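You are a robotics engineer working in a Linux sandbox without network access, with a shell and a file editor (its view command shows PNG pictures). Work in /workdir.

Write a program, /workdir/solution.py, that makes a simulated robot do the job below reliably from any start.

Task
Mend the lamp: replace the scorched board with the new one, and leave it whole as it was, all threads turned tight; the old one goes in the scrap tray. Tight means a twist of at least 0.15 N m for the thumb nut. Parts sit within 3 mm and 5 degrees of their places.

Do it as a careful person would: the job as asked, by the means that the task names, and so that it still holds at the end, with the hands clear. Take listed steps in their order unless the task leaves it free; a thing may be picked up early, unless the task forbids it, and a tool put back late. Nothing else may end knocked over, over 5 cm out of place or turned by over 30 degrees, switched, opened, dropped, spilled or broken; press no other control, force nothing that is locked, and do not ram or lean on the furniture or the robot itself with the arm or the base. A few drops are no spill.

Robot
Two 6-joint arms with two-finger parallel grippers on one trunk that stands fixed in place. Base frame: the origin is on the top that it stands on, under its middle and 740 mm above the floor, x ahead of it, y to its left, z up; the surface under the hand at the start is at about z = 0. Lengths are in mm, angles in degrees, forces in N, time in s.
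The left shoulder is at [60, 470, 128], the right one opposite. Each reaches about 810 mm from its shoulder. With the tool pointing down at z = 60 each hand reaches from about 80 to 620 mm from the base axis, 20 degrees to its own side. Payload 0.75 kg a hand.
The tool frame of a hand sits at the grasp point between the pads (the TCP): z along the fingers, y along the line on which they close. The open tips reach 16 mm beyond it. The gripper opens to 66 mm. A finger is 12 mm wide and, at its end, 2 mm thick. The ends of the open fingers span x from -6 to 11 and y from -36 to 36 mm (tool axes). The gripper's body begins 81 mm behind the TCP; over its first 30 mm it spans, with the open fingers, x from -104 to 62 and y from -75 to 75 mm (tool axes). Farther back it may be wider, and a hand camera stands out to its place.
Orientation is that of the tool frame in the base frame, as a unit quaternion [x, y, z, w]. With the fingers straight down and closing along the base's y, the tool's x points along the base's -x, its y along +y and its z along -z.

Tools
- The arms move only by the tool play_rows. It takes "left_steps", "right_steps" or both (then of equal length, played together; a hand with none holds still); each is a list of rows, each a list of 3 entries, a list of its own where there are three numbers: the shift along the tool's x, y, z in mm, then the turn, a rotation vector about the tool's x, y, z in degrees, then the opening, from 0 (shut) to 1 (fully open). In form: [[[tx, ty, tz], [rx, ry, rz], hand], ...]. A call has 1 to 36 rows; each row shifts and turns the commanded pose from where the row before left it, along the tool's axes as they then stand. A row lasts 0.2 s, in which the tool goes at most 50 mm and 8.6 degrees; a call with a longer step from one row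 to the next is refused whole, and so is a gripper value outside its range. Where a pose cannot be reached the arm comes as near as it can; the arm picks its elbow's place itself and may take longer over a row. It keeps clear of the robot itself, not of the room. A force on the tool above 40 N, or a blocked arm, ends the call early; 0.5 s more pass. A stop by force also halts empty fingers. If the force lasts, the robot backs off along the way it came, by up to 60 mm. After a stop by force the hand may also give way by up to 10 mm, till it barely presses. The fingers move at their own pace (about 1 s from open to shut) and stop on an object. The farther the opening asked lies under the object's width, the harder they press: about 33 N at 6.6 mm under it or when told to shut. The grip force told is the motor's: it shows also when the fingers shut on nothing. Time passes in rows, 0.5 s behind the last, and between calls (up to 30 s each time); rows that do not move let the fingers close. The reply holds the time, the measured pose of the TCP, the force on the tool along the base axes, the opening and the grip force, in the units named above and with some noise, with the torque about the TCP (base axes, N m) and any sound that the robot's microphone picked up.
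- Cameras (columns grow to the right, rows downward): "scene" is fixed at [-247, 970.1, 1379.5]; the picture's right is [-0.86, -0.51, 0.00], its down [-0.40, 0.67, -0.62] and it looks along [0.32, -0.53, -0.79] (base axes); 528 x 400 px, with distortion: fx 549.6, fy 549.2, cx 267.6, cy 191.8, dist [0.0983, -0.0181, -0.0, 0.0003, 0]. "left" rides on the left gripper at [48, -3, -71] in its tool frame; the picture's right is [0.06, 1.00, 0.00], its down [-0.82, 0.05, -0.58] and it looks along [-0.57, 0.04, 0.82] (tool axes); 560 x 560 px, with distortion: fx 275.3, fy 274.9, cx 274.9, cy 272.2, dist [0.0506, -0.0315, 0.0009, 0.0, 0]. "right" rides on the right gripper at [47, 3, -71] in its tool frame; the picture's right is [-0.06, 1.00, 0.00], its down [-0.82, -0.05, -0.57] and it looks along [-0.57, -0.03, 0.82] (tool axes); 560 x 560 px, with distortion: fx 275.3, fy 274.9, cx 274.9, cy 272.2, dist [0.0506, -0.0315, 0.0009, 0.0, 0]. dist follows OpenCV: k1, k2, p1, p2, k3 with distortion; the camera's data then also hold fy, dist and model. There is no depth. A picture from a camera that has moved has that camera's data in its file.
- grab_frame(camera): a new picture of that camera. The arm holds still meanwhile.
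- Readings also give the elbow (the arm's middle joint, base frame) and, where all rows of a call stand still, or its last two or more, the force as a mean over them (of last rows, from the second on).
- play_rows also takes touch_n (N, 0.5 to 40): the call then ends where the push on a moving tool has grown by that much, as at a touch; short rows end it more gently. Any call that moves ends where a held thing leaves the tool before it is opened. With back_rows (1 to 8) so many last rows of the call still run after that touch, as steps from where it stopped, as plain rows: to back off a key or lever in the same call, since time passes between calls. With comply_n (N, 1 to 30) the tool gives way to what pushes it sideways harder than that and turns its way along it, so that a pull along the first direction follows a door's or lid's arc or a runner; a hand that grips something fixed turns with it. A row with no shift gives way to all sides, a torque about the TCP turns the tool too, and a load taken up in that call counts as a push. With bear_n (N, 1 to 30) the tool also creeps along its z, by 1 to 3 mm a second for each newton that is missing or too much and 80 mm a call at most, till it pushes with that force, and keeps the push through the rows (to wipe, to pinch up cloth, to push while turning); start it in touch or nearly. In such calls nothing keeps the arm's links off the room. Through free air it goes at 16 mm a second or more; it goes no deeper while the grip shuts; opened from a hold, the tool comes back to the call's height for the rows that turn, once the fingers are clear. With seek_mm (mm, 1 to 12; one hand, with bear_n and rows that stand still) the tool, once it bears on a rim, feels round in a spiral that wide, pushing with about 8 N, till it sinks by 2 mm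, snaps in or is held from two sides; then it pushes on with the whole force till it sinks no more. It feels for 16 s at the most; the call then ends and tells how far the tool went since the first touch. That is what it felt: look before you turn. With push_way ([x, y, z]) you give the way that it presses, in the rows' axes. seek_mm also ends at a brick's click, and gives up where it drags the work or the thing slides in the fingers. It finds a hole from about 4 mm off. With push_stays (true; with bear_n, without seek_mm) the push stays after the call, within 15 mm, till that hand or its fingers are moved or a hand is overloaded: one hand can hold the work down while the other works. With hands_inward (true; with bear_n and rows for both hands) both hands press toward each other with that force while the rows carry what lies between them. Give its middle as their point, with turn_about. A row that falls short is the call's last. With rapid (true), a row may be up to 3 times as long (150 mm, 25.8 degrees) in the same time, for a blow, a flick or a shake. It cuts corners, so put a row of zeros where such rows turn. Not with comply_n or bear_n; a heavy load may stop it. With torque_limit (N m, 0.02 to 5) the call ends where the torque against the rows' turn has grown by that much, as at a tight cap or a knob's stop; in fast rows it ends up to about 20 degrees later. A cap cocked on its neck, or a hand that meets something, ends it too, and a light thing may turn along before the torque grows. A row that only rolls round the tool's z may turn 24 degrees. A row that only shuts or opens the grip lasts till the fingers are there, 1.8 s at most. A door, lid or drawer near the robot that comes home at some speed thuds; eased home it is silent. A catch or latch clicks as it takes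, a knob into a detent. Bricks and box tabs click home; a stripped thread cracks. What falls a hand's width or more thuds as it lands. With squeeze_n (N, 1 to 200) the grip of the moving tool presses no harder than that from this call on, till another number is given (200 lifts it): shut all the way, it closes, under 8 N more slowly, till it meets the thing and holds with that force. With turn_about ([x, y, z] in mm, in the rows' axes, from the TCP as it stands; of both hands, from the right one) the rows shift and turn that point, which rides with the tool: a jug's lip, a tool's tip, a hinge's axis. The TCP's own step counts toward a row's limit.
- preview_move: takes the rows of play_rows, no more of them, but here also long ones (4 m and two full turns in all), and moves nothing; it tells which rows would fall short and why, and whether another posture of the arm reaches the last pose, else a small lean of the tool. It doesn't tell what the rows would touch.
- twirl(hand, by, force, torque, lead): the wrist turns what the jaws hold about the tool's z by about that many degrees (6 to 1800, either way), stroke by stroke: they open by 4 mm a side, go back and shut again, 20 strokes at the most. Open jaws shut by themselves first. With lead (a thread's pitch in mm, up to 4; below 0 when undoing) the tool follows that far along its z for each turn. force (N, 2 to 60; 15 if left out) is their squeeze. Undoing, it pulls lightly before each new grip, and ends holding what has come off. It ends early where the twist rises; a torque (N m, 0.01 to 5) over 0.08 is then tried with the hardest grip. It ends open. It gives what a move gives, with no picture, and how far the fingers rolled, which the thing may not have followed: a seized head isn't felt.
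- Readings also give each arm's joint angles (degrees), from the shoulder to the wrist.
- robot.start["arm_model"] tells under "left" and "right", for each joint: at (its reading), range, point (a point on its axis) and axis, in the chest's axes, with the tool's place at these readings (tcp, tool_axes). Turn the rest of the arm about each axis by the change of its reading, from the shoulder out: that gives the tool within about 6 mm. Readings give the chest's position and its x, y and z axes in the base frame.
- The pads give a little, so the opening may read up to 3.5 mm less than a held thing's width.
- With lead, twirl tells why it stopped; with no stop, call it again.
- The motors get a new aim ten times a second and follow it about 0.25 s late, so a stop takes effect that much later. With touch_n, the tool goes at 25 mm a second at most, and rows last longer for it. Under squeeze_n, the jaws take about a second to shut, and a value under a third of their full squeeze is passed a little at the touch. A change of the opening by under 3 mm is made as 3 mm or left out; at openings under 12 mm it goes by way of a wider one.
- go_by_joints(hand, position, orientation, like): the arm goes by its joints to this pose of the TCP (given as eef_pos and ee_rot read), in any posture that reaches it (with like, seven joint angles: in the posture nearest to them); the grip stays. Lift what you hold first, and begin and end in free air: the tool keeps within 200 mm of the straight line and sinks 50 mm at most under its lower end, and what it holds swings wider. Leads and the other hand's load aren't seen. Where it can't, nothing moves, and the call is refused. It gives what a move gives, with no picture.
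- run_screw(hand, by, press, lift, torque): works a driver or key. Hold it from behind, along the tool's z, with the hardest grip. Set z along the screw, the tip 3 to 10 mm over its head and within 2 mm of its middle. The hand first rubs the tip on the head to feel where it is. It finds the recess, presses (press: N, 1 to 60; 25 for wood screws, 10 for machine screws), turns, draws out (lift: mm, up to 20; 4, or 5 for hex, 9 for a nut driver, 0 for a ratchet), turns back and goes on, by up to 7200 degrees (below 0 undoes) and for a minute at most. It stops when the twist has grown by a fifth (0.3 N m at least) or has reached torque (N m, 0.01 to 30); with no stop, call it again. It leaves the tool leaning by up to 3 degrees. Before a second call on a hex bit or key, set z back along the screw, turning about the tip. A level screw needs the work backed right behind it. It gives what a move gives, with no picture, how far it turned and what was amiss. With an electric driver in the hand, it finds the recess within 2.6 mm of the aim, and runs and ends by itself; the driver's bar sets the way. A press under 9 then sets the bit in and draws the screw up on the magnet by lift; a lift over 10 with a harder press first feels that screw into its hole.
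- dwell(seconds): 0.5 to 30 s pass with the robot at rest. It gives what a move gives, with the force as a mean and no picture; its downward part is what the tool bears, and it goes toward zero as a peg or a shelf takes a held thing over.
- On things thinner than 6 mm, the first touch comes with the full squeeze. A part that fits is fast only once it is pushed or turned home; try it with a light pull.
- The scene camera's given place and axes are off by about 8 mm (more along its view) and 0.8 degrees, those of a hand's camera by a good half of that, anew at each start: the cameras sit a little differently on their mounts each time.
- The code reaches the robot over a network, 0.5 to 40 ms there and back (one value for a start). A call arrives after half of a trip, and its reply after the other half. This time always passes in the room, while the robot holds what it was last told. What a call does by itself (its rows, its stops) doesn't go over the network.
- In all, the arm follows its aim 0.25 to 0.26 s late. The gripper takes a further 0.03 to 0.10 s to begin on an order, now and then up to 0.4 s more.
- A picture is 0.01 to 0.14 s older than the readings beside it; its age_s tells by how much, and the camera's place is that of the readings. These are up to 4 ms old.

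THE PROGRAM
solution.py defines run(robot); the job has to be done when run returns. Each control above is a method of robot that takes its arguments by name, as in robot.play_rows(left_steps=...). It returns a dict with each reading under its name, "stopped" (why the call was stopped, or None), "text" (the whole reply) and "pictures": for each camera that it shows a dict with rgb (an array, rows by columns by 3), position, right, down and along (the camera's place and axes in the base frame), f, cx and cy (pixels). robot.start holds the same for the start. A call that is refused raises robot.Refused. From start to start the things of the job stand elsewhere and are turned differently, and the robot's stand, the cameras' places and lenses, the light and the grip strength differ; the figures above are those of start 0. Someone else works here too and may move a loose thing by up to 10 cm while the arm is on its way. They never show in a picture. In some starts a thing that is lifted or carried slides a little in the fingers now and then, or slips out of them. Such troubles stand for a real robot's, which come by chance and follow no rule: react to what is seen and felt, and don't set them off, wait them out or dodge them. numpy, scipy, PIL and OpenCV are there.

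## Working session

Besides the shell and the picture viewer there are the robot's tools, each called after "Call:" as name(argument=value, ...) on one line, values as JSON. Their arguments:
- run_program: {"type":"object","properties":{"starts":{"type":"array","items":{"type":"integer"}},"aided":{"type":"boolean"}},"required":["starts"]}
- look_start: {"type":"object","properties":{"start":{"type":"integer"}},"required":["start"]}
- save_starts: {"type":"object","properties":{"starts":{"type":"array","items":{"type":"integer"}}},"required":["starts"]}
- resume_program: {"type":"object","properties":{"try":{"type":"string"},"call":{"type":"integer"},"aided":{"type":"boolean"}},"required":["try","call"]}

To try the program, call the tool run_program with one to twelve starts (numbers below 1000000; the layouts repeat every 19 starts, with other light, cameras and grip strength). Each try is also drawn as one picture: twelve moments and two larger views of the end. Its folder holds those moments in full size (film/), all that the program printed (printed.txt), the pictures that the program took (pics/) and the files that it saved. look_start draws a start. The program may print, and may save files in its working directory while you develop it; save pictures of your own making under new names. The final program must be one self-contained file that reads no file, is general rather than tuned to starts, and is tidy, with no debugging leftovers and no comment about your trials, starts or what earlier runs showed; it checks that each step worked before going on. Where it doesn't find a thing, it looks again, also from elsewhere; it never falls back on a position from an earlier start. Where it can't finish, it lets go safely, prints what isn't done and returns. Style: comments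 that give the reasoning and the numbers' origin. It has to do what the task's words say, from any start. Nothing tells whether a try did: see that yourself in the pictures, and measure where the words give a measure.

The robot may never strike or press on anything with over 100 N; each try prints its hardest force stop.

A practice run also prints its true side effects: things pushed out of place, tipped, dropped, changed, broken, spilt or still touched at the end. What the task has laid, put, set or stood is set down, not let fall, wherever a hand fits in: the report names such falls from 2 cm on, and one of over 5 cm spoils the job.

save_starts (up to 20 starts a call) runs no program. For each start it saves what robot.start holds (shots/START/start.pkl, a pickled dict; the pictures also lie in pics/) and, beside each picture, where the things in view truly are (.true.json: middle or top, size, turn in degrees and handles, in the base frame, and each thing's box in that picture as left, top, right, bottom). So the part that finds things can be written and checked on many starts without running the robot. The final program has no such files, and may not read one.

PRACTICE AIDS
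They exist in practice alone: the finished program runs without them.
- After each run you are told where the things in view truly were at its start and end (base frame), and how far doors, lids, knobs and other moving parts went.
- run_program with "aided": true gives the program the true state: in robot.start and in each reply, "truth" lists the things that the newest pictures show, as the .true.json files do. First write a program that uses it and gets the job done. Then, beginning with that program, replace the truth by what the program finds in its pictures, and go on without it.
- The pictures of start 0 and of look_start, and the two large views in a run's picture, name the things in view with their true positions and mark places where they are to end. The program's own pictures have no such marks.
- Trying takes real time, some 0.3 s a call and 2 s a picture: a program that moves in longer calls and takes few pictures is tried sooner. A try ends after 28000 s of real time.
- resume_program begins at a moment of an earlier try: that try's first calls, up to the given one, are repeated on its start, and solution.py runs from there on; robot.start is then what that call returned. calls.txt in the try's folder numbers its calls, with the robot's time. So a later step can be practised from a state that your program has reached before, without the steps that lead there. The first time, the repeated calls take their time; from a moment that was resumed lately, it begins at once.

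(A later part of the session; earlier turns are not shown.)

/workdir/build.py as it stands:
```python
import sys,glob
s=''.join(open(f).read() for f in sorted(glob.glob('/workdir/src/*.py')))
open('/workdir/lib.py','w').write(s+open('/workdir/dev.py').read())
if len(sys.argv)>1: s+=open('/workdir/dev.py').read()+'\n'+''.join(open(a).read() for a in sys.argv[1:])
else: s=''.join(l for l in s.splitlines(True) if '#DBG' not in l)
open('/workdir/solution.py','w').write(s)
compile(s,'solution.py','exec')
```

```bash
cd /workdir; sed -n 1,380p src/f_job.py
```

```text
# ---------------------------------------------------------------- the job

GRIP_Z = 18.0  # of the TCP over a part's underside: the fingertips then end 2 mm above what it lies on
NUT_HOME, NUT_LOOSE = 55.0, 61.0  # a nut's underside when tight, and on the stud's unthreaded end
CLEAR_OF_NUT = 38.0  # an opening with 8 mm to spare on either side, for the lamp creeps by up to 4 mm
STROKE = 155.0  # the wrist rolls 175 degrees either way; on the left arm a rising angle undoes a nut
THREAD = 2020.0  # degrees: a nut rises by 1 mm a turn, and by 5.6 mm in all

# Grips, the plain one first: mm off the part's middle, mm less deep, degrees askew, and which side is up.
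MAKESHIFTS = sorted(itertools.product((0, -15, 15, -35, 35), (0, 3, 6, 9), (0, -7, 7, -14, 14), (0, -90, 90, 180)),
                    key=lambda grip: np.abs(grip) @ [1 / 15, 1 / 3, 1 / 7, 1 / 90])

# How far a part may lie off its expected pose: mm along and degrees about its own axes.
LEVEL, ON_THREAD, ASKEW = (4, 4, 1.5, 0.15, 0.15, 3), (4, 4, 3, 0.1, 0.1, 0.1), (10, 10, 10, 4, 4, 4)
FALLEN = (10, 10, 15, 15, 8, 5)
IN_FINGERS = (4, 1, 3, 1, 5, 1)  # the pads leave it free to slide and to turn between them
TIPPED = (5, 1, 4, 1, 20, 1)  # as when it was pushed against a stud
WIDE = (16, 10, 6, 3, 2, 2)

# Hand poses (see Arm.post) from which the camera covers the arm's part of the table, over all that stands there.
SURVEY = ((370, 45, 340, 20), (370, 70, 340, 20), (200, 85, 320, 0), (200, 45, 320, 0),
          (230, 15, 320, 0), (200, -15, 320, 0), (370, 5, 340, 20))


class Job:
    def __init__(self, robot):
        self.left, self.right = Arm(robot, "left"), Arm(robot, "right")
        self.case = Part("lamp case", [CASE_BOX], case_edges, 360)
        self.old = Part("scorched board", [BOARD_BOX], board_edges, 180, is_white, BOARD_ENDS, board_askew)
        self.new = Part("new board", [BOARD_BOX], board_edges, 180, is_green, BOARD_MIDDLE, board_askew)
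        self.reflector = Part("reflector", REFLECTOR_BARS, reflector_edges, 180, is_white, None, reflector_askew)
        self.lens = Part("lens", [FLANGE_BOX, DOME_BOX], lens_edges, 360, is_red, None, lens_edges)
        self.nuts = [Part(name, [NUT_BOX], nut_edges, 15) for name in ("first nut", "second nut")]
        self.tray = Part("scrap tray", TRAY_WALLS, tray_edges, 180, is_yellow, [TRAY_BOX])
        self.parts = [self.case, self.old, self.new, self.reflector, self.lens, self.tray] + self.nuts
        self.seats = {self.old: shift(z=CASE_TOP), self.reflector: shift(z=CASE_TOP), self.lens: shift(z=50),
                      self.nuts[0]: shift(-STUD_X, 0, NUT_HOME), self.nuts[1]: shift(STUD_X, 0, NUT_HOME)}
        for part, seat in self.seats.items():
            part.on, part.local = self.case, seat
        self.seats[self.new] = self.seats[self.old]
        self.wound = dict.fromkeys(self.nuts, THREAD)  # degrees by which each nut is turned on
        self.between = Part("room for passing a board from hand to hand", [((0, 0, 0), (130, 110, 0))], None, 180)
        self.between.put(shift(250))
        self.table = None
        self.slides = []  # by which arm, where along it and from where the lamp was slid

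    # ------------------------------------------------------------ seeing

    def known(self):
        return [part for part in self.parts if part.local is not None and (part.on is not self.case or self.case.local is not None)]

    def lying(self, but=None):
        return [part for part in self.known() if part.on is None and part is not but]

    def load(self, arm):
        return next((part for part in self.parts if part.on is arm), None)

    def fit(self, picture, part, guess, sigma, reaches=(10, 6, 3, 2, 2), alone=False, start=None):
        """Fit a part with (unless alone) all that sits on it, leaving out the edges that other parts hide."""
        poses = {other: inv(guess) @ other.pose for other in self.known()}
        poses.update({other: other.local for other in self.parts if other.on is part})
        poses[part] = np.eye(4)

        def edges(eye):
            rows = []
            for one, at in poses.items():
                if one is part or (one.on is part and not alone):
                    covers = [(inv(at) @ pose, other.boxes) for other, pose in poses.items()
                              if other is not one and (guess @ pose)[2, 3] > (guess @ at)[2, 3] - 1]
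                    own_eye = apply(inv(at), eye)
                    own = (sigma in (ASKEW, FALLEN) and one is part and one.edges_askew) or one.edges
                    rows.append(placed(unhidden(own(own_eye), own_eye, covers), at))
            return np.vstack(rows)

        return fit_pose([(one, one.pose, edges) for one in np.atleast_1d(picture)], guess, sigma, reaches, start)

    def hunt(self, picture, part, guess, sigma, reaches=(10, 6, 3, 2, 2), jolts=()):
        """Edges may catch on their neighbours: a doubtful fit starts again a little off, till none is better."""
        best = self.fit(picture, part, guess, sigma, reaches)
        loose = np.diag(sigma * TO_RADIANS)[np.array(sigma) >= 3]
        jolts = list(jolts) + [twist(side * row) for row in loose for side in (-1.3, 1.3)]
        for _ in range(4):
            if best.share > SURE:
                break
            better = max(self.fit(picture, part, guess, sigma, reaches, start=best.pose @ jolt) for jolt in jolts)
            if better.share * better.count < 1.05 * best.share * best.count + 1:
                break
            best = better
        return best

    def see(self, picture, part):
        """Bring a resting part's pose up to date. False if the picture does not show it near there."""
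        if tilt_of(part.pose) > 0.5:  # one view does not fix a pose that may be anyhow, so the earlier ones join in
            views = part.views + [picture]
            pose = self.fit(views, part, part.pose, ASKEW, (6, 3, 2, 2)).pose
            part.put(pose, views=views)
            return self.fit(picture, part, pose, ASKEW, (2,)).share > 0.4
        fit = self.hunt(picture, part, part.pose, ON_THREAD if part in self.nuts and part.on is self.case else LEVEL)
        # In poor light fewer edges show; they will do if they lie just where they were expected.
        if fit.share < (0.4 if np.linalg.norm(gap(fit.pose, part.pose)[:3]) < 2 else GOOD):
            return False
        if part is self.case:  # what sits on it has 0.75 mm of play, so its own edges have the last word
            fit = self.fit(picture, part, fit.pose, (0.7, 0.7, 0.1, 0.1, 0.1, 0.4), (4, 3, 2, 2), alone=True)
        part.put(levelled(fit.pose, fit.pose[2, 3]), part.on)
        return True

    def spot(self, picture, part, around, span, sigma=LEVEL):
        """Search a picture for a part within span of around and at its height: first by colour, then by its edges."""
        mark = self.lens if part is self.case and self.lens.on is part else part
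        top = around[2, 3] + mark.size[2] - 2 + (mark.local[2, 3] if mark is not part else 0)
        others = [(other.pose, other.boxes) for other in self.known()
                  if other.on in (self.left, self.right) or (other is not part and other.edges is part.edges)]
        guess, score = find_patch([picture], mark.colour, mark.patch, shift(*around[:2, 3], top), span,
                                  range(0, min(180, part.period), 5), others)
        if score < 0.25:
            return Fit(around)
        guess = flat(*guess[:2, 3], yaw_of(around) + wrap(yaw_of(guess) - yaw_of(around), 180), around[2, 3])
        # The colour leaves a part's place uncertain lengthwise when an end is hidden.
        best = self.hunt(picture, part, guess, sigma, WIDE, [shift(along * mark.size[0]) for along in (-0.1, 0.1)])
        if mark is self.lens:  # only the lens tells its ends apart
            best = max(best, self.fit(picture, part, best.pose @ spin("z", 180), sigma, (6, 3, 2, 2)))
        return best

    def view(self, arm, place, height, angle, lean=0.0):
        """A picture of place from height, turned by angle from the arm's outward direction."""
        lean += np.interp(arm.out(place), (130, 260, 380, 630), (-25, 0, 0, 28))  # keeps the wrist within its reach
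        ahead = 0.27 * height - 30  # 15 degrees ahead of the camera is clear of the fingers
        aside = 120 if self.load(arm) else 0
        arm.rise()
        arm.move(arm.facing(place, 40, lean) @ spin("z", angle) @ shift(-ahead, aside, height - 40) @ DOWN, rest=1)
        return arm.look()

    def sweep(self, arm):
        """Pictures of the arm's part of the table, one after the other."""
        arm.rise()
        for post in SURVEY:
            arm.move(arm.post(*post), rest=1)
            yield arm.look()

    def spot_anywhere(self, pictures, part, sigma=LEVEL):
        fits = [self.spot(picture, part, shift(*picture.hand[:2, 3]), 400, sigma) for picture in pictures]
        return max([fit for fit in fits if fit.share > GOOD] or fits)

    def spot_fallen(self, pictures, part):
        """Search for a part that may lean on something or lie on it, which takes views from several sides."""
        others = [other for other in self.known() if other is not part]
        covers = [(other.pose, other.boxes + other.patch) for other in others]
        face, side = ([((0, 0, 0), part.size[axes] / 2)] for axes in ([0, 1, 2], [0, 2, 1]))
        side_colour = is_red if part is self.lens else is_white
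        centre, fits = shift(z=part.size[2] / 2), []
        for colour, boxes, left_out in ((part.colour, part.patch, []), (side_colour, side, []), (is_other, face, covers)):
            patches = [find_patch(pictures, colour, boxes, shift(*part.pose[:2, 3], z), 160, range(0, 180, 5), left_out)
                       for z in range(10, 85, 12)]
            for middle, _ in sorted(patches, key=lambda patch: patch[1])[-2:]:  # the heights at which the views agree best
                for pitch, roll in itertools.product((-12, 0, 12), range(-100, 101, 25)):
                    guess = middle @ shift(z=-8) @ spin("y", pitch) @ spin("x", roll) @ inv(centre)
                    fits.append(self.fit(pictures, part, guess, FALLEN, WIDE))
        # The two boards have the same edges.
        fits = [fit for fit in fits if all(apart(fit.pose, other.pose) > 25 for other in others if other.edges is part.edges)]
        best = (0, Fit(part.pose))
        for fit, angle, flip in itertools.product(sorted(fits, reverse=True)[:8], range(0, part.period, 180), (0, 180)):
            guess = fit.pose @ centre @ spin("z", angle) @ spin("x", flip) @ inv(centre)
            pose = self.fit(pictures, part, guess, FALLEN, WIDE).pose
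            each = [self.fit(picture, part, pose, ASKEW, (3, 2)) for picture in pictures]
            share, count = np.mean([one.share for one in each]), sum(one.count for one in each)
            # Face down a part has fewer edges to bear out; the reflector is the same either way, and counts as face up.
            best = max(best, (share ** 3 * count * (1 + 0.1 * np.sign(pose[2, 2])), Fit(pose, share, count)))
        return best[1]

    def search(self, arm, part):
        """Find a part that is not where it was: from above its last place, from two sides, then everywhere."""
        pictures, fit = [], Fit(None)
        for angle in (0, 70, -70) if part.local is not None else ():
            pictures.append(self.view(arm, part.pose, 270, angle))
            fit = max(fit, self.spot(pictures[-1], part, levelled(part.pose, 0), 160), key=lambda fit: fit.share)
            if fit.share > (SURE if part.edges_askew else GOOD):
                break
        else:
            fallen = self.spot_fallen(pictures, part) if part.edges_askew and pictures else fit
            if fallen.share > max(GOOD, fit.share):
                return part.put(fallen.pose, views=pictures)
        if fit.share < GOOD:
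            fit = self.spot_anywhere(list(self.sweep(arm)), part)
        if fit.share < GOOD:
            raise Mishap("the %s is not to be seen" % part.name)
        part.put(levelled(fit.pose, 0))

    def sight(self, arm, part, hover):
        """Go to hover and look at the part. True if it is still about where it was, else it is searched for."""
        before = part.pose
        arm.travel(hover)
        if self.see(arm.look(), part):
            return apart(before, part.pose) < 8
        if part.on is self.case:
            for other, seat in self.seats.items():
                if other.on is self.case:  # where it has seemed to leave its seat, the lamp had crept
                    other.local[:2, 3] = seat[:2, 3]
            self.search(arm, self.case)
            if apart(before, part.pose) > 3 or part in self.nuts:
                return False
        self.search(arm, part)
        return False

    def find(self, arm, part, hover):
        """Bring the hand to hover(), a pose that depends on the part's, with the part in sight."""
        if not any(self.sight(arm, part, hover()) for _ in range(4)):
            raise Mishap("the %s is not where it should be" % part.name)

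    def sight_past(self, arm, part, pose, ahead, aside, above):
        """A load hides what is under it, so the part that it goes to is sighted from beside the hand's pose there."""
        hover = min((pose @ DOWN @ shift(ahead, y, above) @ DOWN for y in (-aside, aside)), key=arm.out)
        hover = inv(part.pose) @ hover
        self.find(arm, part, lambda: part.pose @ hover)

    def calibrate(self, arm, part):
        """Look at a part from five sides, and learn from that where the hand truly is. Returns the pictures."""
        pictures, views = [], []
        for along, height, angle, lean in ((0, 230, 0, 0), (-40, 180, 80, 0), (40, 190, -80, 0),
                                           (40, 170, 35, 8), (-40, 160, -35, -5)):
            pictures.append(self.view(arm, part.pose @ shift(along), height, angle, lean))
            fit = self.spot(pictures[-1], part, part.pose, 130, ASKEW)
            if fit.share > GOOD:
                views.append((pictures[-1], fit))
                part.put(levelled(fit.pose, 0))
        # A view that hides the lettering may take the lamp the wrong way round.
        views = [(picture, fit) for picture, fit in views if fit.pose[:3, 0] @ max(v[1] for v in views).pose[:3, 0] > 0]
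        pose = arm.calibrate(views) if len(views) >= 4 else None
        if pose is None:
            raise Mishap("the views of the %s do not agree" % part.name)
        part.put(pose)
        return pictures

    def get_ready(self, arm, part):
        """Find a part with an arm that is not yet calibrated, and calibrate the arm on it."""
        if arm.mount_firmness is None:
            arm.find_mount()
        pictures = list(self.sweep(arm))
        fit = self.spot_anywhere(pictures, part, ASKEW)
        if fit.share < GOOD:
            raise Mishap("the %s is not to be seen" % part.name)
        part.put(levelled(fit.pose, 0))
        pictures += self.calibrate(arm, part)
        for picture in pictures:
            picture.hand = arm.forward(picture.joints + arm.offsets)
            picture.pose = picture.hand @ arm.mount
        return pictures

    def survey(self):
        for arm in (self.right, self.left):
            arm.anchor()
            arm.withdraw()
        pictures = self.get_ready(self.left, self.case)
        for part in (self.new, self.tray):
            fit = self.spot_anywhere(pictures[:len(SURVEY)], part)
            if fit.share > GOOD:
                part.put(levelled(fit.pose, 0))
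        if self.new.local is None:
            self.search(self.left, self.new)
        self.table = Table(pictures, [self.case, self.new])

    def hand_over(self, arm):
        """Make way for an arm; the right one learns its offsets at the tray, which stands on its side."""
        (self.left if arm is self.right else self.right).withdraw()
        if not arm.calibrated:
            self.get_ready(arm, self.tray)

    # ------------------------------------------------------------ gripping and setting down

    def shut_on(self, arm, name, width):
        """The pads give by up to 3.5 mm; a part held askew is a little wider."""
        arm.grip(0)
        if not width - 4 < arm.width < width + 3:
            arm.grip(width + 16)
            raise Mishap("the fingers missed the " + name)

    def check_load(self, arm, part):
        """See how the part sits in the fingers now, for it may have slid down by some millimetres.

        It cannot be anywhere else, so a third of its edges will do, as with a white part over a white ground."""
        picture = arm.look()
        if arm.width < part.size[1] - 5:
            raise Mishap("the %s has left the fingers" % part.name)
        fit = self.hunt(picture, part, part.pose, IN_FINGERS, (6, 3, 2, 2), [shift(z=-7.5)])
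        if fit.share < GOOD:
            tipped = self.hunt(picture, part, part.pose, TIPPED)
            fit = tipped if tipped.share > GOOD else fit
        if fit.share < (0.5 if part in self.nuts else 0.33):
            raise Mishap("the %s is not to be seen in the fingers" % part.name)
        part.put(fit.pose, arm)
        return picture

    def has_room(self, arm, part, pose, grip, spare):
        """Whether the open hand can come to grip, with the part at pose, and keep spare mm from all else."""
        hand = pose @ grip
        if part.on is self.case:
            return True
        if hand[2, 2] > -0.6 or not NEAREST + 2 * spare < arm.out(hand @ shift(z=-WRIST)) < FARTHEST + 8 - 2 * spare:
            return False
        points = apply(hand, hand_points(part.width(grip) + 14))
        ground = min(0, apply(pose, part.corners())[:, 2].min())
        others = [(other.pose, other.boxes) for other in self.known() if other is not part] + [(self.case.pose, POSTS)]
        return points[:, 2].min() > ground + min(spare, 1) and not covered(apply(hand, (0, 0, -9999)), points, others, spare).any()

    def grips(self, arm, part, pose, spare=1.5, makeshifts=MAKESHIFTS):
        """The best kind of grip that there is room for, as poses of the hand in the part's frame."""
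        for along, less, askew, side in makeshifts if part.edges_askew else makeshifts[:1]:
            less += part is self.lens and part.on is self.case  # the reflector under it is just as wide
            wide, high = part.size[:0:-1] if side % 180 else part.size[1:]
            bite = (11 if side % 180 else high - GRIP_Z + TIP_Z) - less
            if bite - wide / 2 * np.sin(np.radians(abs(askew))) > 4:  # on both sides
                above = shift(along, 0, part.size[2] / 2) @ spin("x", side + askew) @ shift(z=high / 2 - bite + TIP_Z)
                grips = [above @ spin("z", angle) @ DOWN for angle in range(0, 360, min(part.period, 180))]
                grips = [grip for grip in grips if self.has_room(arm, part, pose, grip, spare)]
                if grips:
                    return grips
        return []

    def draw(self, arm, part):
        """Where no grip is to be had, press the shut fingertips on the part's middle and draw it over the table."""
        lean = np.interp(arm.out(part.pose), (NEAREST, NEAR + 20, FAR - 20, FARTHEST), (-18, 0, 0, 25))

        def over(pose, height):
            return arm.facing(pose, part.size[2] + height, lean) @ shift(z=TIP_Z) @ DOWN

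        arm.rise()
        arm.grip(OPEN, 0)
        self.find(arm, part, lambda: over(part.pose, 70))
        if self.grips(arm, part, part.pose):
            return
        square = [kind for kind in MAKESHIFTS if not any(kind[1:3])]
        wishes = ((15, [kind for kind in square if not kind[0]]), (5, square))  # best, ample room at its middle
        place = next((place for wish in wishes for place in self.table.slides(
            part, self.lying(part), lambda pose: self.grips(arm, part, pose, *wish), (0,))), None)
        if place is None or apply(part.pose, part.corners())[:, 2].max() > part.size[2] + 9:
            raise Mishap("the %s cannot be got at" % part.name)
        arm.grip(0)
        arm.move(over(part.pose, 6), 10, 1)
        arm.settle(over(part.pose, 4), 2.0, 1.5, tries=3)
        arm.move(over(part.pose, -4), 2, 1)  # the soft joints make some 5 N of this
        arm.move(over(place, -4), 6, 1)
        print("drawn", gap(over(place, 0), arm.pose) * D, arm.reply[arm.side + "_ft_force"])  #DBG
        part.put(place)
        arm.move(over(place, 70), 10)
        arm.grip(OPEN)
        self.find(arm, part, lambda: over(part.pose, 70))

    def approach(self, arm, part):
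        """Bring the open fingers round a part's middle. Returns the hand's pose in the part's frame."""
        for _ in range(7):
            grips = self.grips(arm, part, part.pose)
            if not grips:
                self.draw(arm, part)
                continue
            grip = grips[arm.handiest([part.pose @ grip for grip in grips])]
            arm.rise()
            arm.grip(part.width(grip) + 14, 0)
            if self.sight(arm, part, part.pose @ grip @ shift(z=-50)) and self.has_room(arm, part, part.pose, grip, 0):
                arm.move(part.pose @ grip, 10, 1)
                if not self.see(arm.look(), part):
                    raise Mishap("the %s is not between the fingers" % part.name)
                return grip
        raise Mishap("the fingers do not get to the " + part.name)

    def lift(self, arm, part):
        """Lift the gripped part. False if it stays fast: the soft arm then makes at most 6.5 of the first 12 mm."""
        start = arm.pose
        held = inv(start) @ part.pose
        held = shift(y=-apply(held, (0, 0, part.size[2] / 2))[1]) @ held  # the fingers have pushed it to their middle
        if part.on is self.case:
            arm.move(shift(z=12) @ start, 3, 1)
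            print("lift", part.name, gap(arm.pose, start) * D, arm.reply[arm.side + "_ft_force"])  #DBG
            free = arm.pose[2, 3] - start[2, 3] > 8.5
            if free and part is self.lens:  # fingertips that reach its underside take the reflector along
                seen = self.fit(arm.look(), part, arm.pose @ held, IN_FINGERS)
                free = (inv(arm.pose) @ seen.pose)[2, 3] > TIP_Z + 1
                print("depth", (inv(arm.pose) @ seen.pose)[2, 3], seen.share)  #DBG
            if not free:
                arm.move(start, 3, 1)
```

```bash
cd /workdir; sed -n 381,740p src/f_job.py
```

```text
                return False
        part.put(arm.pose @ held, arm)
        arm.move(shift(z=40) @ start, 6, 1)
        if tilt_of(start @ DOWN) > 4:
            arm.move(levelled(start, TRAVEL_Z + 40) @ spin("x", 180), 10, 1)
        return True

    def turn_over(self, arm, part):
        """Turn a part end over end. Held lightly by its far end it swings down; held hard it swings on with the hand."""
        self.approach(arm, part)
        place = max((levelled(part.pose, 0) @ spin("z", angle) for angle in (0, 180)), key=lambda pose: arm.out(pose @ shift(1)))
        length = part.size[0]

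        def go(end, z, lean):
            arm.move(place @ shift(end * (length / 2 - 14), 0, z) @ spin("y", -lean) @ DOWN, 12, 2)

        arm.travel(place @ shift(length / 2 - 14, 0, GRIP_Z) @ DOWN)
        try:
            arm.grip(0, 8, squeeze_n=3)  # bears the weight, but not its moment
            go(0, length + 20, -25)
        finally:
            arm.grip(0, 3, squeeze_n=200)
        for z, lean in ((length + 20, 45), (length / 2, 45), (GRIP_Z, 0)):  # the table turns it the rest of the way
            go(-1, z, lean)
        self.let_go(arm, part)
        part.put(place)

    def put_right(self, arm, part):
        """Lay a part that is held askew on bare table. The hand leans by 45 degrees at most; from there it rolls flat."""
        roll = np.degrees(np.arctan2(*inv(part.local)[1:3, 2] * [1, -1]))
        face_down = abs(roll) > 135
        place = self.table.place_for(part, self.lying(), [arm], arm.pose, FAR - 40 - face_down * part.size[0] / 2)
        poses = []
        for angle in (0, 180):
            pose = place @ spin("z", angle) @ spin("x", np.clip(wrap(roll - 180 * face_down), -45, 45) - roll)
            points = np.vstack([part.corners(), apply(inv(part.local), hand_points(OPEN))])
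            poses.append(shift(z=1 - apply(pose, points)[:, 2].min()) @ pose)
        poses = [pose for pose in poses if self.has_room(arm, part, pose, inv(part.local), 0)] or poses
        pose = poses[arm.handiest([pose @ inv(part.local) for pose in poses])]
        arm.travel(raised(pose @ inv(part.local), TRAVEL_Z + 40))
        arm.move(shift(z=-2) @ pose @ inv(part.local), 8, 1)
        self.let_go(arm, part, OPEN)  # half open, the fingers would jam it between them
        part.put(levelled(pose, part.size[2] * face_down) @ spin("x", 180 * face_down))
        if face_down:
            self.turn_over(arm, part)

    def hold(self, arm, part):
        """Get the part into the hand, by its middle and squarely."""
        for _ in range(4):
            if part.on is not arm:
                grip = self.approach(arm, part)
                arm.settle(part.pose @ grip, 0.7, 1.0, part.size[0] / 2, 4)
                self.shut_on(arm, part.name, part.width(grip))
                if not self.lift(arm, part):
                    raise Mishap("the %s does not come off" % part.name)
            if tilt_of(part.local @ DOWN) < 6 and abs(part.local[0, 3]) < 12:
                return self.check_load(arm, part)
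            self.put_right(arm, part)
        raise Mishap("the %s cannot be gripped squarely" % part.name)

    def lower(self, arm, part, place, heights, stride, slack):
        """Lower the held part to these heights over place, and see at each that nothing holds either end up."""
        for height in heights:
            arm.move(shift(z=height) @ place @ inv(part.local), stride, 1)
            self.check_load(arm, part)
            ends = apply(part.pose, np.outer([-0.4, 0.4], [part.size[0], 0, 0]))
            print("lower", part.name, height, ends[:, 2] - place[2, 3], gap(shift(z=max(height, 0)) @ place, part.pose) * D)  #DBG
            if ends[:, 2].max() - place[2, 3] > max(height, 0) + slack:
                return False
        return True

    def let_go(self, arm, part, by=18.0):
        pose = part.pose
        arm.grip(arm.width + by)
        part.put(pose)
        arm.move(arm.aimed @ shift(z=-45), 8, 1)

    def set_down(self, arm, part, place):
        """Set the held part down on a level place, pressing on by 1.5 mm so that it is sure to rest."""
        places = [place @ spin("z", angle) for angle in range(0, 360, min(part.period, 180))]
        place = places[arm.handiest([place @ inv(part.local) for place in places])]
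        arm.travel(shift(z=30) @ place @ inv(part.local))
        self.check_load(arm, part)
        if not self.lower(arm, part, place, (6, -1.5), 4, 4.5):
            self.table.bare &= ~self.table.under(place, part.size, 20)
            raise Mishap("something lies under the " + part.name)
        self.let_go(arm, part)
        part.put(place)
        if not self.see(arm.look(), part):
            raise Mishap("the %s does not lie where it was put" % part.name)

    def lay_aside(self, part, out, bearing):
        """Take a part off the lamp and lay it on the left arm's own side, near a post of that arm."""
        self.hold(self.left, part)
        place = self.table.place_for(part, self.lying() + [self.between], [self.left], self.left.post(out, bearing, 0))
        self.set_down(self.left, part, place)

    def seat(self, part, seat, tips):
        """Put a part over the pins or studs that end at the height tips, down to seat in the case's frame."""
        arm, case = self.left, self.case
        self.hold(arm, part)
        seats = [seat @ spin("z", angle) for angle in range(0, 360, part.period)]
        seat = seats[arm.handiest([case.pose @ seat @ inv(part.local) for seat in seats])]
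        depth = tips - seat[2, 3]

        def over(height):
            return case.pose @ seat @ shift(z=height) @ inv(part.local)

        if part in self.nuts:
            self.sight_past(arm, case, over(0), 14, 0, 31)
        else:
            self.sight_past(arm, case, over(0), -77, 75, TRAVEL_Z - GRIP_Z - seat[2, 3])
        self.check_load(arm, part)
        arm.travel(over(depth + 4))
        self.check_load(arm, part)
        # Any move lands up to 0.8 mm off, which is all the play there is: so the aim is mended again on the tips.
        arm.settle(over(depth + 3), 0.6, 1.0, 0.45 * part.size[0])
        arm.settle(over(depth - 1.5), 0.45, 2.0, 0.45 * part.size[0], 4)
        # A nut that stands on the stud's chamfer is only 2.4 mm too high.
        heights, slack = ((-1.5,), 1.5) if part in self.nuts else ((depth - 8.5, -1.5), 4.3)
        if not self.lower(arm, part, case.pose @ seat, heights, 2, slack):
            raise Mishap("the %s does not go on" % part.name)
        self.let_go(arm, part)
        part.put(case.pose @ seat, case)
        picture = arm.look()
        if not (self.see(picture, case) and self.see(picture, part) and apart(part.local, seat) < 2.5):
            part.put(part.pose)
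            raise Mishap("the %s does not sit in its place" % part.name)
        part.local = seat

    # ------------------------------------------------------------ the nuts

    def regrip(self, nut, roll, ahead=0.0):
        """Open, roll the wrist back, and shut on the nut again where the camera now shows it.

        The pads' middle lies 2 mm off the wrist's axis; gripped there (ahead), the nut bears a harder twist."""
        arm = self.left
        arm.grip(CLEAR_OF_NUT)
        arm.roll(roll)
        nut.put(flat(*nut.pose[:2, 3], yaw_of(arm.pose) + 180, nut.pose[2, 3]), self.case)  # it is round: any axes will do
        if not self.see(arm.look(), nut):
            raise Mishap("the %s is not between the fingers" % nut.name)
        arm.settle(nut.pose @ shift(ahead, 0, GRIP_Z) @ DOWN, 0.9, 1.5, 5, 3)
        self.shut_on(arm, nut.name, 22)
        print("regrip", round(nut.local[2, 3], 1), arm.width, gap(nut.pose @ shift(0, 0, GRIP_Z) @ DOWN, arm.pose)[:3])  #DBG

    def wind(self, nut, roll, **options):
        """Turn the gripped nut till the wrist reads roll, and count the turn. False if it was stopped early."""
        before = self.left.joints[5]
        done = self.left.roll(roll, **options)
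        self.wound[nut] += before - (roll if done else self.left.joints[5])
        nut.put(levelled(self.left.pose @ DOWN, nut.pose[2, 3]), self.case)  # the lamp may have crept with the hand
        return done

    def undo(self, nut):
        """Turn a nut off. Once free it may topple off the stud, so it is lifted without being let go."""
        arm = self.left
        self.approach(arm, nut)
        self.regrip(nut, 0, 2.0)
        self.wind(nut, 40, step=7)
        for _ in range(12):
            self.regrip(nut, -STROKE)
            self.wind(nut, STROKE)
            if self.wound[nut] < 0 and self.lift(arm, nut):
                return
        raise Mishap("the %s does not come off" % nut.name)

    def take_off(self, nut):
        if nut.on is self.case:
            self.bring_within_reach()
            self.undo(nut)
        self.lay_aside(nut, 270, -10)

    def is_tight(self, nut):
        """Turn on in small steps and read the twist that the nut bears.

        Once home it stiffens by about 0.017 N m a degree, and the wrist's friction adds up to 0.07 N m to the
        reading. So 0.26 read is well over the 0.15 asked; so is 0.18 three times running, when the pads slip."""
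        arm = self.left
        self.regrip(nut, arm.joints[5] if arm.joints[5] > -100 else 0, 2.0)
        twists = []
        for _ in range(12):
            arm.roll(arm.aim[5] - 3, rest=4)
            twists.append(arm.reply["left_wrist_torque"][2])
            print("   tw", twists[-1], "lag", round(arm.joints[5] - arm.command[5], 2), "at", round(arm.joints[5], 1), arm.width, arm.reply["left_ft_force"])  #DBG
            if twists[-1] >= 0.26 or min(twists[-3:] + [0] * (len(twists) < 3)) >= 0.18:
                break
        print("twists", twists, arm.width)  #DBG
        return twists[-1] >= 0.18

    def put_on(self, nut):
        arm, seat = self.left, self.seats[nut]
        if nut.on is not self.case:
            self.seat(nut, raised(seat, NUT_LOOSE), STUD_TOP)
            self.wound[nut] = 0.0
        self.approach(arm, nut)
        for _ in range(16):
            self.regrip(nut, STROKE)
            if nut.local[2, 3] > NUT_LOOSE - 1.5:  # a light push lets the thread catch
                arm.move(shift(z=-1.5) @ arm.aimed)
            # A stop comes 0.25 s late, so the strokes that may bring the nut home go slowly.
            if not self.wind(nut, -STROKE, step=23 if self.wound[nut] < THREAD - 400 else 7, torque_limit=0.15):
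                arm.grip(CLEAR_OF_NUT)
                arm.anchor()
                if self.is_tight(nut):
                    break
        else:
            raise Mishap("the %s does not get tight" % nut.name)
        arm.grip(CLEAR_OF_NUT)
        arm.rise()
        print("wound", self.wound[nut], nut.local[2, 3])  #DBG
        if self.wound[nut] < THREAD - 360 and nut.local[2, 3] > NUT_HOME + 1:
            self.undo(nut)
            raise Mishap("the %s binds before it is home" % nut.name)
        nut.local = seat

    # ------------------------------------------------------------ the lamp as a whole

    def slide(self, arm, along, place):
        """Take the closed lamp by lens and reflector, along mm from its middle, and slide it over the table to place."""
        case = self.case
        self.hand_over(arm)
        grips = [shift(along, 0, 55) @ spin("z", angle) @ DOWN for angle in (0, 180)]
        grip = grips[arm.handiest([case.pose @ grip for grip in grips])]
        arm.grip(OPEN, 0)
        for attempt in range(5):  # it pivots between the narrow pads, so it may need a second grip
            self.find(arm, case, lambda: shift(z=55) @ case.pose @ grip)
            if apart(case.pose, place) < 8 + 2 * attempt and abs(wrap(yaw_of(case.pose) - yaw_of(place))) < 4 + attempt:
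                return self.hand_over(self.left)
            arm.move(case.pose @ grip, 10, 1)
            self.shut_on(arm, "lamp", 52)
            try:
                arm.drag(place @ grip)
            finally:
                case.put(levelled(arm.pose @ inv(grip), 0))
                arm.grip(OPEN)
        raise Mishap("the lamp does not slide")

    def bring_within_reach(self):
        """Slide the lamp, by as little as will do, to where the left hand works well at both studs."""
        def within_reach(pose, spare=20):
            return all(NEAR + spare < self.left.out(pose @ shift(x)) < FAR - spare for x in (-STUD_X, STUD_X))

        lamp = self.case.pose
        if within_reach(lamp, 0):
            return
        places = list(itertools.islice(self.table.slides(self.case, self.lying(self.case), within_reach, range(-30, 31, 10)), 200))
        for arm, place, along in itertools.product((self.left, self.right), places, (0, -45, 45)):
            if all(NEAR < arm.out(pose @ shift(along)) < FARTHEST for pose in (lamp, place)):
                print("slide", arm.side, along, untwist(lamp) * D, untwist(place) * D)  #DBG
                self.slides.append((arm, along, lamp))
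                self.slide(arm, along, place)
                self.calibrate(self.left, self.case)
                return
        raise Mishap("the lamp cannot be brought within reach")

    def slide_back(self):
        while self.slides:
            self.slide(*self.slides[-1])
            self.slides.pop()

    def is_scrapped(self):
        corners = apply(inv(self.tray.pose) @ self.old.pose, self.old.corners())
        return (abs(corners) < self.tray.size * [0.5, 0.5, 1.5]).all()

    def scrap(self):
        """Lay the old board in the tray: by the left hand if that reaches it, else by the right."""
        arm, old, tray = self.left, self.old, self.tray
        if tray.local is None or old.on is self.right or arm.out(tray.pose) > FAR - 10:
            if old.on is arm or (old.on is not self.right and self.right.out(old.pose) > FARTHEST):
                self.hand_over(arm)
                self.hold(arm, old)
                self.set_down(arm, old, self.table.place_for(old, self.lying(), [arm, self.right], shift(250), FARTHEST - 10))
            arm = self.right
        if old.on is not arm:
            self.hand_over(arm)
            if self.is_scrapped() and not self.grips(arm, old, old.pose):  # it has slipped in, close to a wall
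                return self.hand_over(self.left)
        self.hold(arm, old)
        places = [spin("z", angle) @ shift(z=TRAY_FLOOR) for angle in (0, 180)]
        place = places[arm.handiest([tray.pose @ place @ inv(old.local) for place in places])]
        self.sight_past(arm, tray, tray.pose @ place @ inv(old.local), -70, 60, 110)
        self.set_down(arm, old, tray.pose @ place)
        if not self.is_scrapped():
            raise Mishap("the %s is not in the tray" % old.name)
        self.hand_over(self.left)

    def finish(self):
        self.left.grip(OPEN)
        if not self.see(self.view(self.left, self.case.pose, 200, 0), self.case):
            self.search(self.left, self.case)
        self.left.withdraw()

    # ------------------------------------------------------------ the order of work

    def steps(self):
        first, second = self.nuts
        return [("find the lamp and the new board", self.survey),
                ("take off the first nut", lambda: self.take_off(first)),
                ("take off the second nut", lambda: self.take_off(second)),
                ("take off the lens", lambda: self.lay_aside(self.lens, 420, 0)),
                ("take off the reflector", lambda: self.lay_aside(self.reflector, 360, 25)),
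                ("lay the scorched board in the scrap tray", self.scrap),
                ("fit the new board", lambda: self.seat(self.new, self.seats[self.new], PIN_TOP)),
                ("put back the reflector", lambda: self.seat(self.reflector, self.seats[self.reflector], STUD_TOP)),
                ("put back the lens", lambda: self.seat(self.lens, self.seats[self.lens], STUD_TOP)),
                ("turn the first nut tight", lambda: self.put_on(first)),
                ("turn the second nut tight", lambda: self.put_on(second)),
                ("slide the lamp back to its place", self.slide_back),
                ("look the lamp over", self.finish)]

    def recover(self, afresh):
        """After a mishap: note what has left the fingers, and lift the hands clear. Afresh, also lay down their loads."""
        for arm in (self.left, self.right):
            load = self.load(arm)
            with contextlib.suppress(Mishap):  # the next try begins by rising too
                arm.anchor()
                if load:
                    arm.grip(0)
                    if arm.width < load.width(inv(load.local)) - 5:
                        load.put(levelled(load.pose, 0))
                    elif afresh:
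                        self.put_right(arm, load)
                if not self.load(arm):
                    arm.grip(max(arm.width + 12, CLEAR_OF_NUT))
                arm.rise()

    def give_up(self):
        """Put down what the hands hold, if need be by touch alone, and take them away."""
        for arm in (self.left, self.right):
            with contextlib.suppress(Mishap):
                if self.load(arm):
                    self.set_down(arm, self.load(arm), self.table.place_for(self.load(arm), self.lying(), [arm], arm.pose))
            with contextlib.suppress(Mishap):
                if self.load(arm):
                    arm.move(levelled(self.load(arm).pose, -2) @ inv(self.load(arm).local), 4, touch_n=15)
                    self.let_go(arm, self.load(arm))
                arm.withdraw()


def run(robot):
    job = Job(robot)
    steps = job.steps()
    mishaps = 0
    while steps and mishaps < 8:
        name, step = steps[0]
        try:
            step()
            steps, mishaps = steps[1:], 0
        except Mishap as mishap:
            print("Could not %s: %s." % (name, mishap))
            mishaps += 1
            job.recover(afresh=mishaps % 3 == 0)
    if steps:
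        job.give_up()
        print("Not done: " + "; ".join(name for name, _ in steps) + ".")
    else:
        print("The lamp is mended.")
```

```bash
cd /workdir; cat o.py; cat full.py; cat dev.py | head -120
```

```text
FIRST,LAST,FROM=9,10,'051_start243'

# ---- practice wrapper: logs fits, saves overlays of poor ones, checkpoints before each step
_fit_pose = fit_pose; _last = [None]
def fit_pose(sights, *a, **k):
    f = _fit_pose(sights, *a, **k); _last[0] = sights[0]; return f
_fit = Job.fit; _quiet = [False]
def fit(self, picture, part, guess, sigma, *a, **k):
    t = time.process_time(); f = _fit(self, picture, part, guess, sigma, *a, **k); _n[0] += 1
    if _quiet[0]: return f
    print('    fit', _n[0], 'c%d' % self.left.robot.n, part.name, 'alone' if k.get('alone') or len(a) > 1 else '', round(f.share, 2), f.count, untwist(inv(guess) @ f.pose) * D, '%.2fs' % (time.process_time() - t))
    if f.share < 0.75 and not (k.get('alone') or len(a) > 1) and hasattr(picture, 'rgb'):
        cv2.imwrite('o%03d.jpg' % _n[0], overlay(picture, inv(picture.pose) @ f.pose, _last[0][2]))
    return f
Job.fit = fit
_hunt = Job.hunt
def hunt(self, picture, part, guess, sigma, *a):
    was = _quiet[0]; _quiet[0] = True; t = time.process_time(); f = _hunt(self, picture, part, guess, sigma, *a); _quiet[0] = was
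    if was: return f
    print('    fit', _n[0], 'c%d' % self.left.robot.n, part.name, round(f.share, 2), f.count, untwist(inv(guess) @ f.pose) * D, '%.2fs' % (time.process_time() - t))
    if f.share < 0.7: cv2.imwrite('o%03d.jpg' % _n[0], overlay(picture, inv(picture.pose) @ f.pose, _last[0][2]))
    return f
Job.hunt = hunt
_spot = Job.spot
def spot(self, picture, part, around, *a):
    _quiet[0] = True; t = time.process_time(); f = _spot(self, picture, part, around, *a); _quiet[0] = False
    if f.count: print('    spot', _n[0], 'c%d' % self.left.robot.n, part.name, round(f.share, 2), f.count, f.pose[:3, 3], round(yaw_of(f.pose), 1), round(tilt_of(f.pose), 1), '%.2fs' % (time.process_time() - t))
    return f
Job.spot = spot
_sf = Job.spot_fallen
def spot_fallen(self, pictures, part):
    _quiet[0] = True; t = time.process_time(); f = _sf(self, pictures, part); _quiet[0] = False
    print('    fallen c%d' % self.left.robot.n, part.name, round(f.share, 2), f.count, apply(f.pose, (0, 0, part.size[2] / 2)), round(yaw_of(f.pose), 1), round(tilt_of(f.pose), 1), '%.2fs' % (time.process_time() - t))
    truth(self.left.robot, part.name)
    return f
Job.spot_fallen = spot_fallen
_steps = Job.steps
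def steps(self):
    def wrapped(i, name, step):
        def g():
            r = self.left.robot
            print('STEP', i, name, 'call', r.n, 't', round(r.t))
            if not os.path.exists('ck_%d.pkl' % i): checkpoint(r, str(i), self)
            step()
            if i == 0: cv2.imwrite('map.png', np.dstack([self.table.bare * 255, np.clip(self.table.headroom, 0, 255), (self.table.headroom == 0) * 255]).astype(np.uint8)[::-1]); print([(p.name, untwist(p.pose)[[0, 1, 5]] * [1, 1, 57.3]) for p in self.lying()])
        return name, g
    return [wrapped(i, *s) for i, s in enumerate(_steps(self))][FIRST:LAST]
Job.steps = steps
FIRST, LAST, FROM = 0, 99, None
_run = run
def run(robot):
    global Job
    robot = Spy(robot)
    if FROM:
        job = restore(robot, '/workdir/runs/%s/ck_%d.pkl' % (FROM, FIRST))
        for arm in (job.left, job.right): arm.robot = robot
        Job.__new__ = lambda cls, *a: job; Job.__init__ = lambda s, r: None
    try: _run(robot)
    except Exception:
        import traceback; print(traceback.format_exc()); raise
    print('END call', robot.n, 't', robot.t)
PATCH = None
_restore = restore
def restore(robot, path):
    job = _restore(robot, path)
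    if PATCH:
        for arm in (job.left, job.right): arm.robot = robot; arm.read(robot.start)
        PATCH(job)
    return job


# ======================= practice harness (never in the final program)
import pickle, os, time
np.set_printoptions(precision=2, suppress=True, linewidth=200)
_print = print
def print(*a):
    with open('log.txt', 'a') as f: _print(*a, file=f)
if __name__ == 'lib': print = _print
D = np.array([1, 1, 1, 57.3, 57.3, 57.3])
_n = [0]
def overlay(picture, seen, edges, k=2):
    im = cv2.resize(picture.rgb[:, :, ::-1], None, fx=k, fy=k, interpolation=cv2.INTER_CUBIC)
    pts, px, nrm, w = measure_edges(picture, seen, edges(inv(seen)[:3, 3]), 2)
    if len(pts):
        u = picture.pixel(apply(seen, pts[:, :3])); g = (abs(((px - u) * nrm).sum(1)) < 1) & (w > .25)
        for a, b in zip(u, g):
            cv2.circle(im, tuple(int(v) for v in np.round(((a + .5) * k - .5) * 8)), 9, (0, 255, 0) if b else (255, 0, 255), -1, cv2.LINE_AA, 3)
    return im
class Spy:
    def __init__(s, robot):
        s._r = robot; s.start = robot.start; s.Refused = robot.Refused; s.n = 0; s.truth = robot.start.get('truth'); s.t = 0
    def __getattr__(s, name):
        f = getattr(s._r, name)
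        def g(**kw):
            r = f(**kw); s.n += 1; s.t = r.get('time', s.t)
            if r.get('truth'): s.truth = r['truth']
            if r.get('stopped') or name not in ('play_rows', 'grab_frame', 'dwell', 'go_by_joints'):
                print('  [call %d %s t=%.0f]' % (s.n, name, s.t), {k: v for k, v in kw.items() if 'steps' not in k}, ' / '.join(l for l in r['text'].split('\n') if not l.startswith(('left_', 'right_', 'chest', 'time', 'left joints', 'right joints'))))
            for l in r['text'].split('\n'):
                if 'sound' in l or 'heard' in l: print('  [call %d]' % s.n, l)
            return r
        return g
def truth(robot, *names):
    for t in robot.truth or []:
        if 'centre' in t and any(n in t['name'] for n in names): print('   truth', t['name'], t['centre'], t['yaw'], t['tilt'], t['size'] if 'scorch' in t['name'] else '')
def checkpoint(robot, name, state):
    class P(pickle.Pickler):
        def persistent_id(s, o):
            if o is robot: return 'robot'
            if isinstance(o, type) or type(o).__name__ == 'function':
                if globals().get(getattr(o, '__name__', '')) is o and getattr(o, '__module__', None) == Arm.__module__: return 'g:' + o.__name__
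            return None
    with open('ck_%s.pkl' % name, 'wb') as f: P(f).dump((robot.n, state))
    print('CHECKPOINT', name, 'call', robot.n, 't', robot.t)
def restore(robot, path):
    class U(pickle.Unpickler):
        def persistent_load(s, i): return robot if i == 'robot' else globals()[i[2:]]
    robot.n, state = U(open(path, 'rb')).load()
    fresh = dict(old=board_askew, new=board_askew, reflector=reflector_askew, lens=lens_edges)
    for p in state.parts + [getattr(state, 'between', state.case)]: p.edges_askew = None; p.views = getattr(p, 'views', [])
    for k, v in fresh.items(): getattr(state, k).edges_askew = v
    return state

if __name__ != 'lib':
    _look = Arm.look
    def look(self):
        p = _look(self)
        with open('looks.pkl', 'ab') as f: pickle.dump((self.robot.n, self.side, p.pose, p.hand, p.width, p.joints, self.robot.truth), f)
        return p
    Arm.look = look
def looks(run):
    import json, glob
    out = []
    with open(run + '/looks.pkl', 'rb') as f:
        while True:
            try: out.append(pickle.load(f))
            except EOFError: break
    files = sorted(glob.glob(run + '/pics/*.png'), key=lambda n: int(os.path.basename(n).split('_')[0]))
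    files = [n for n in files if not n.endswith('scene.png')][-len(out):]
    res = []
    for n, (k, side, pose, hand, width, joints, tr) in zip(files, out):
        d = json.load(open(n[:-3] + 'json')); d['rgb'] = cv2.imread(n)[:, :, ::-1].copy()
        p = Picture(d); p.pose, p.hand, p.width, p.joints, p.truth, p.n, p.file, p.side = pose, hand, width, joints, tr, k, n, side
        p.hidden = finger_mask(p, inv(hand) @ pose, width); res.append(p)
    for side in ('left', 'right'):
        mine = [p for p in res if p.side == side]
        if len(mine) > 1 and abs(mine[0].width - 24) < 4:
            for p in mine: p.balance = balance_of(mine[1])
    return res
```

```bash
cd /workdir; python3 build.py full.py && wc -l solution.py
```

```text
1783 solution.py
```

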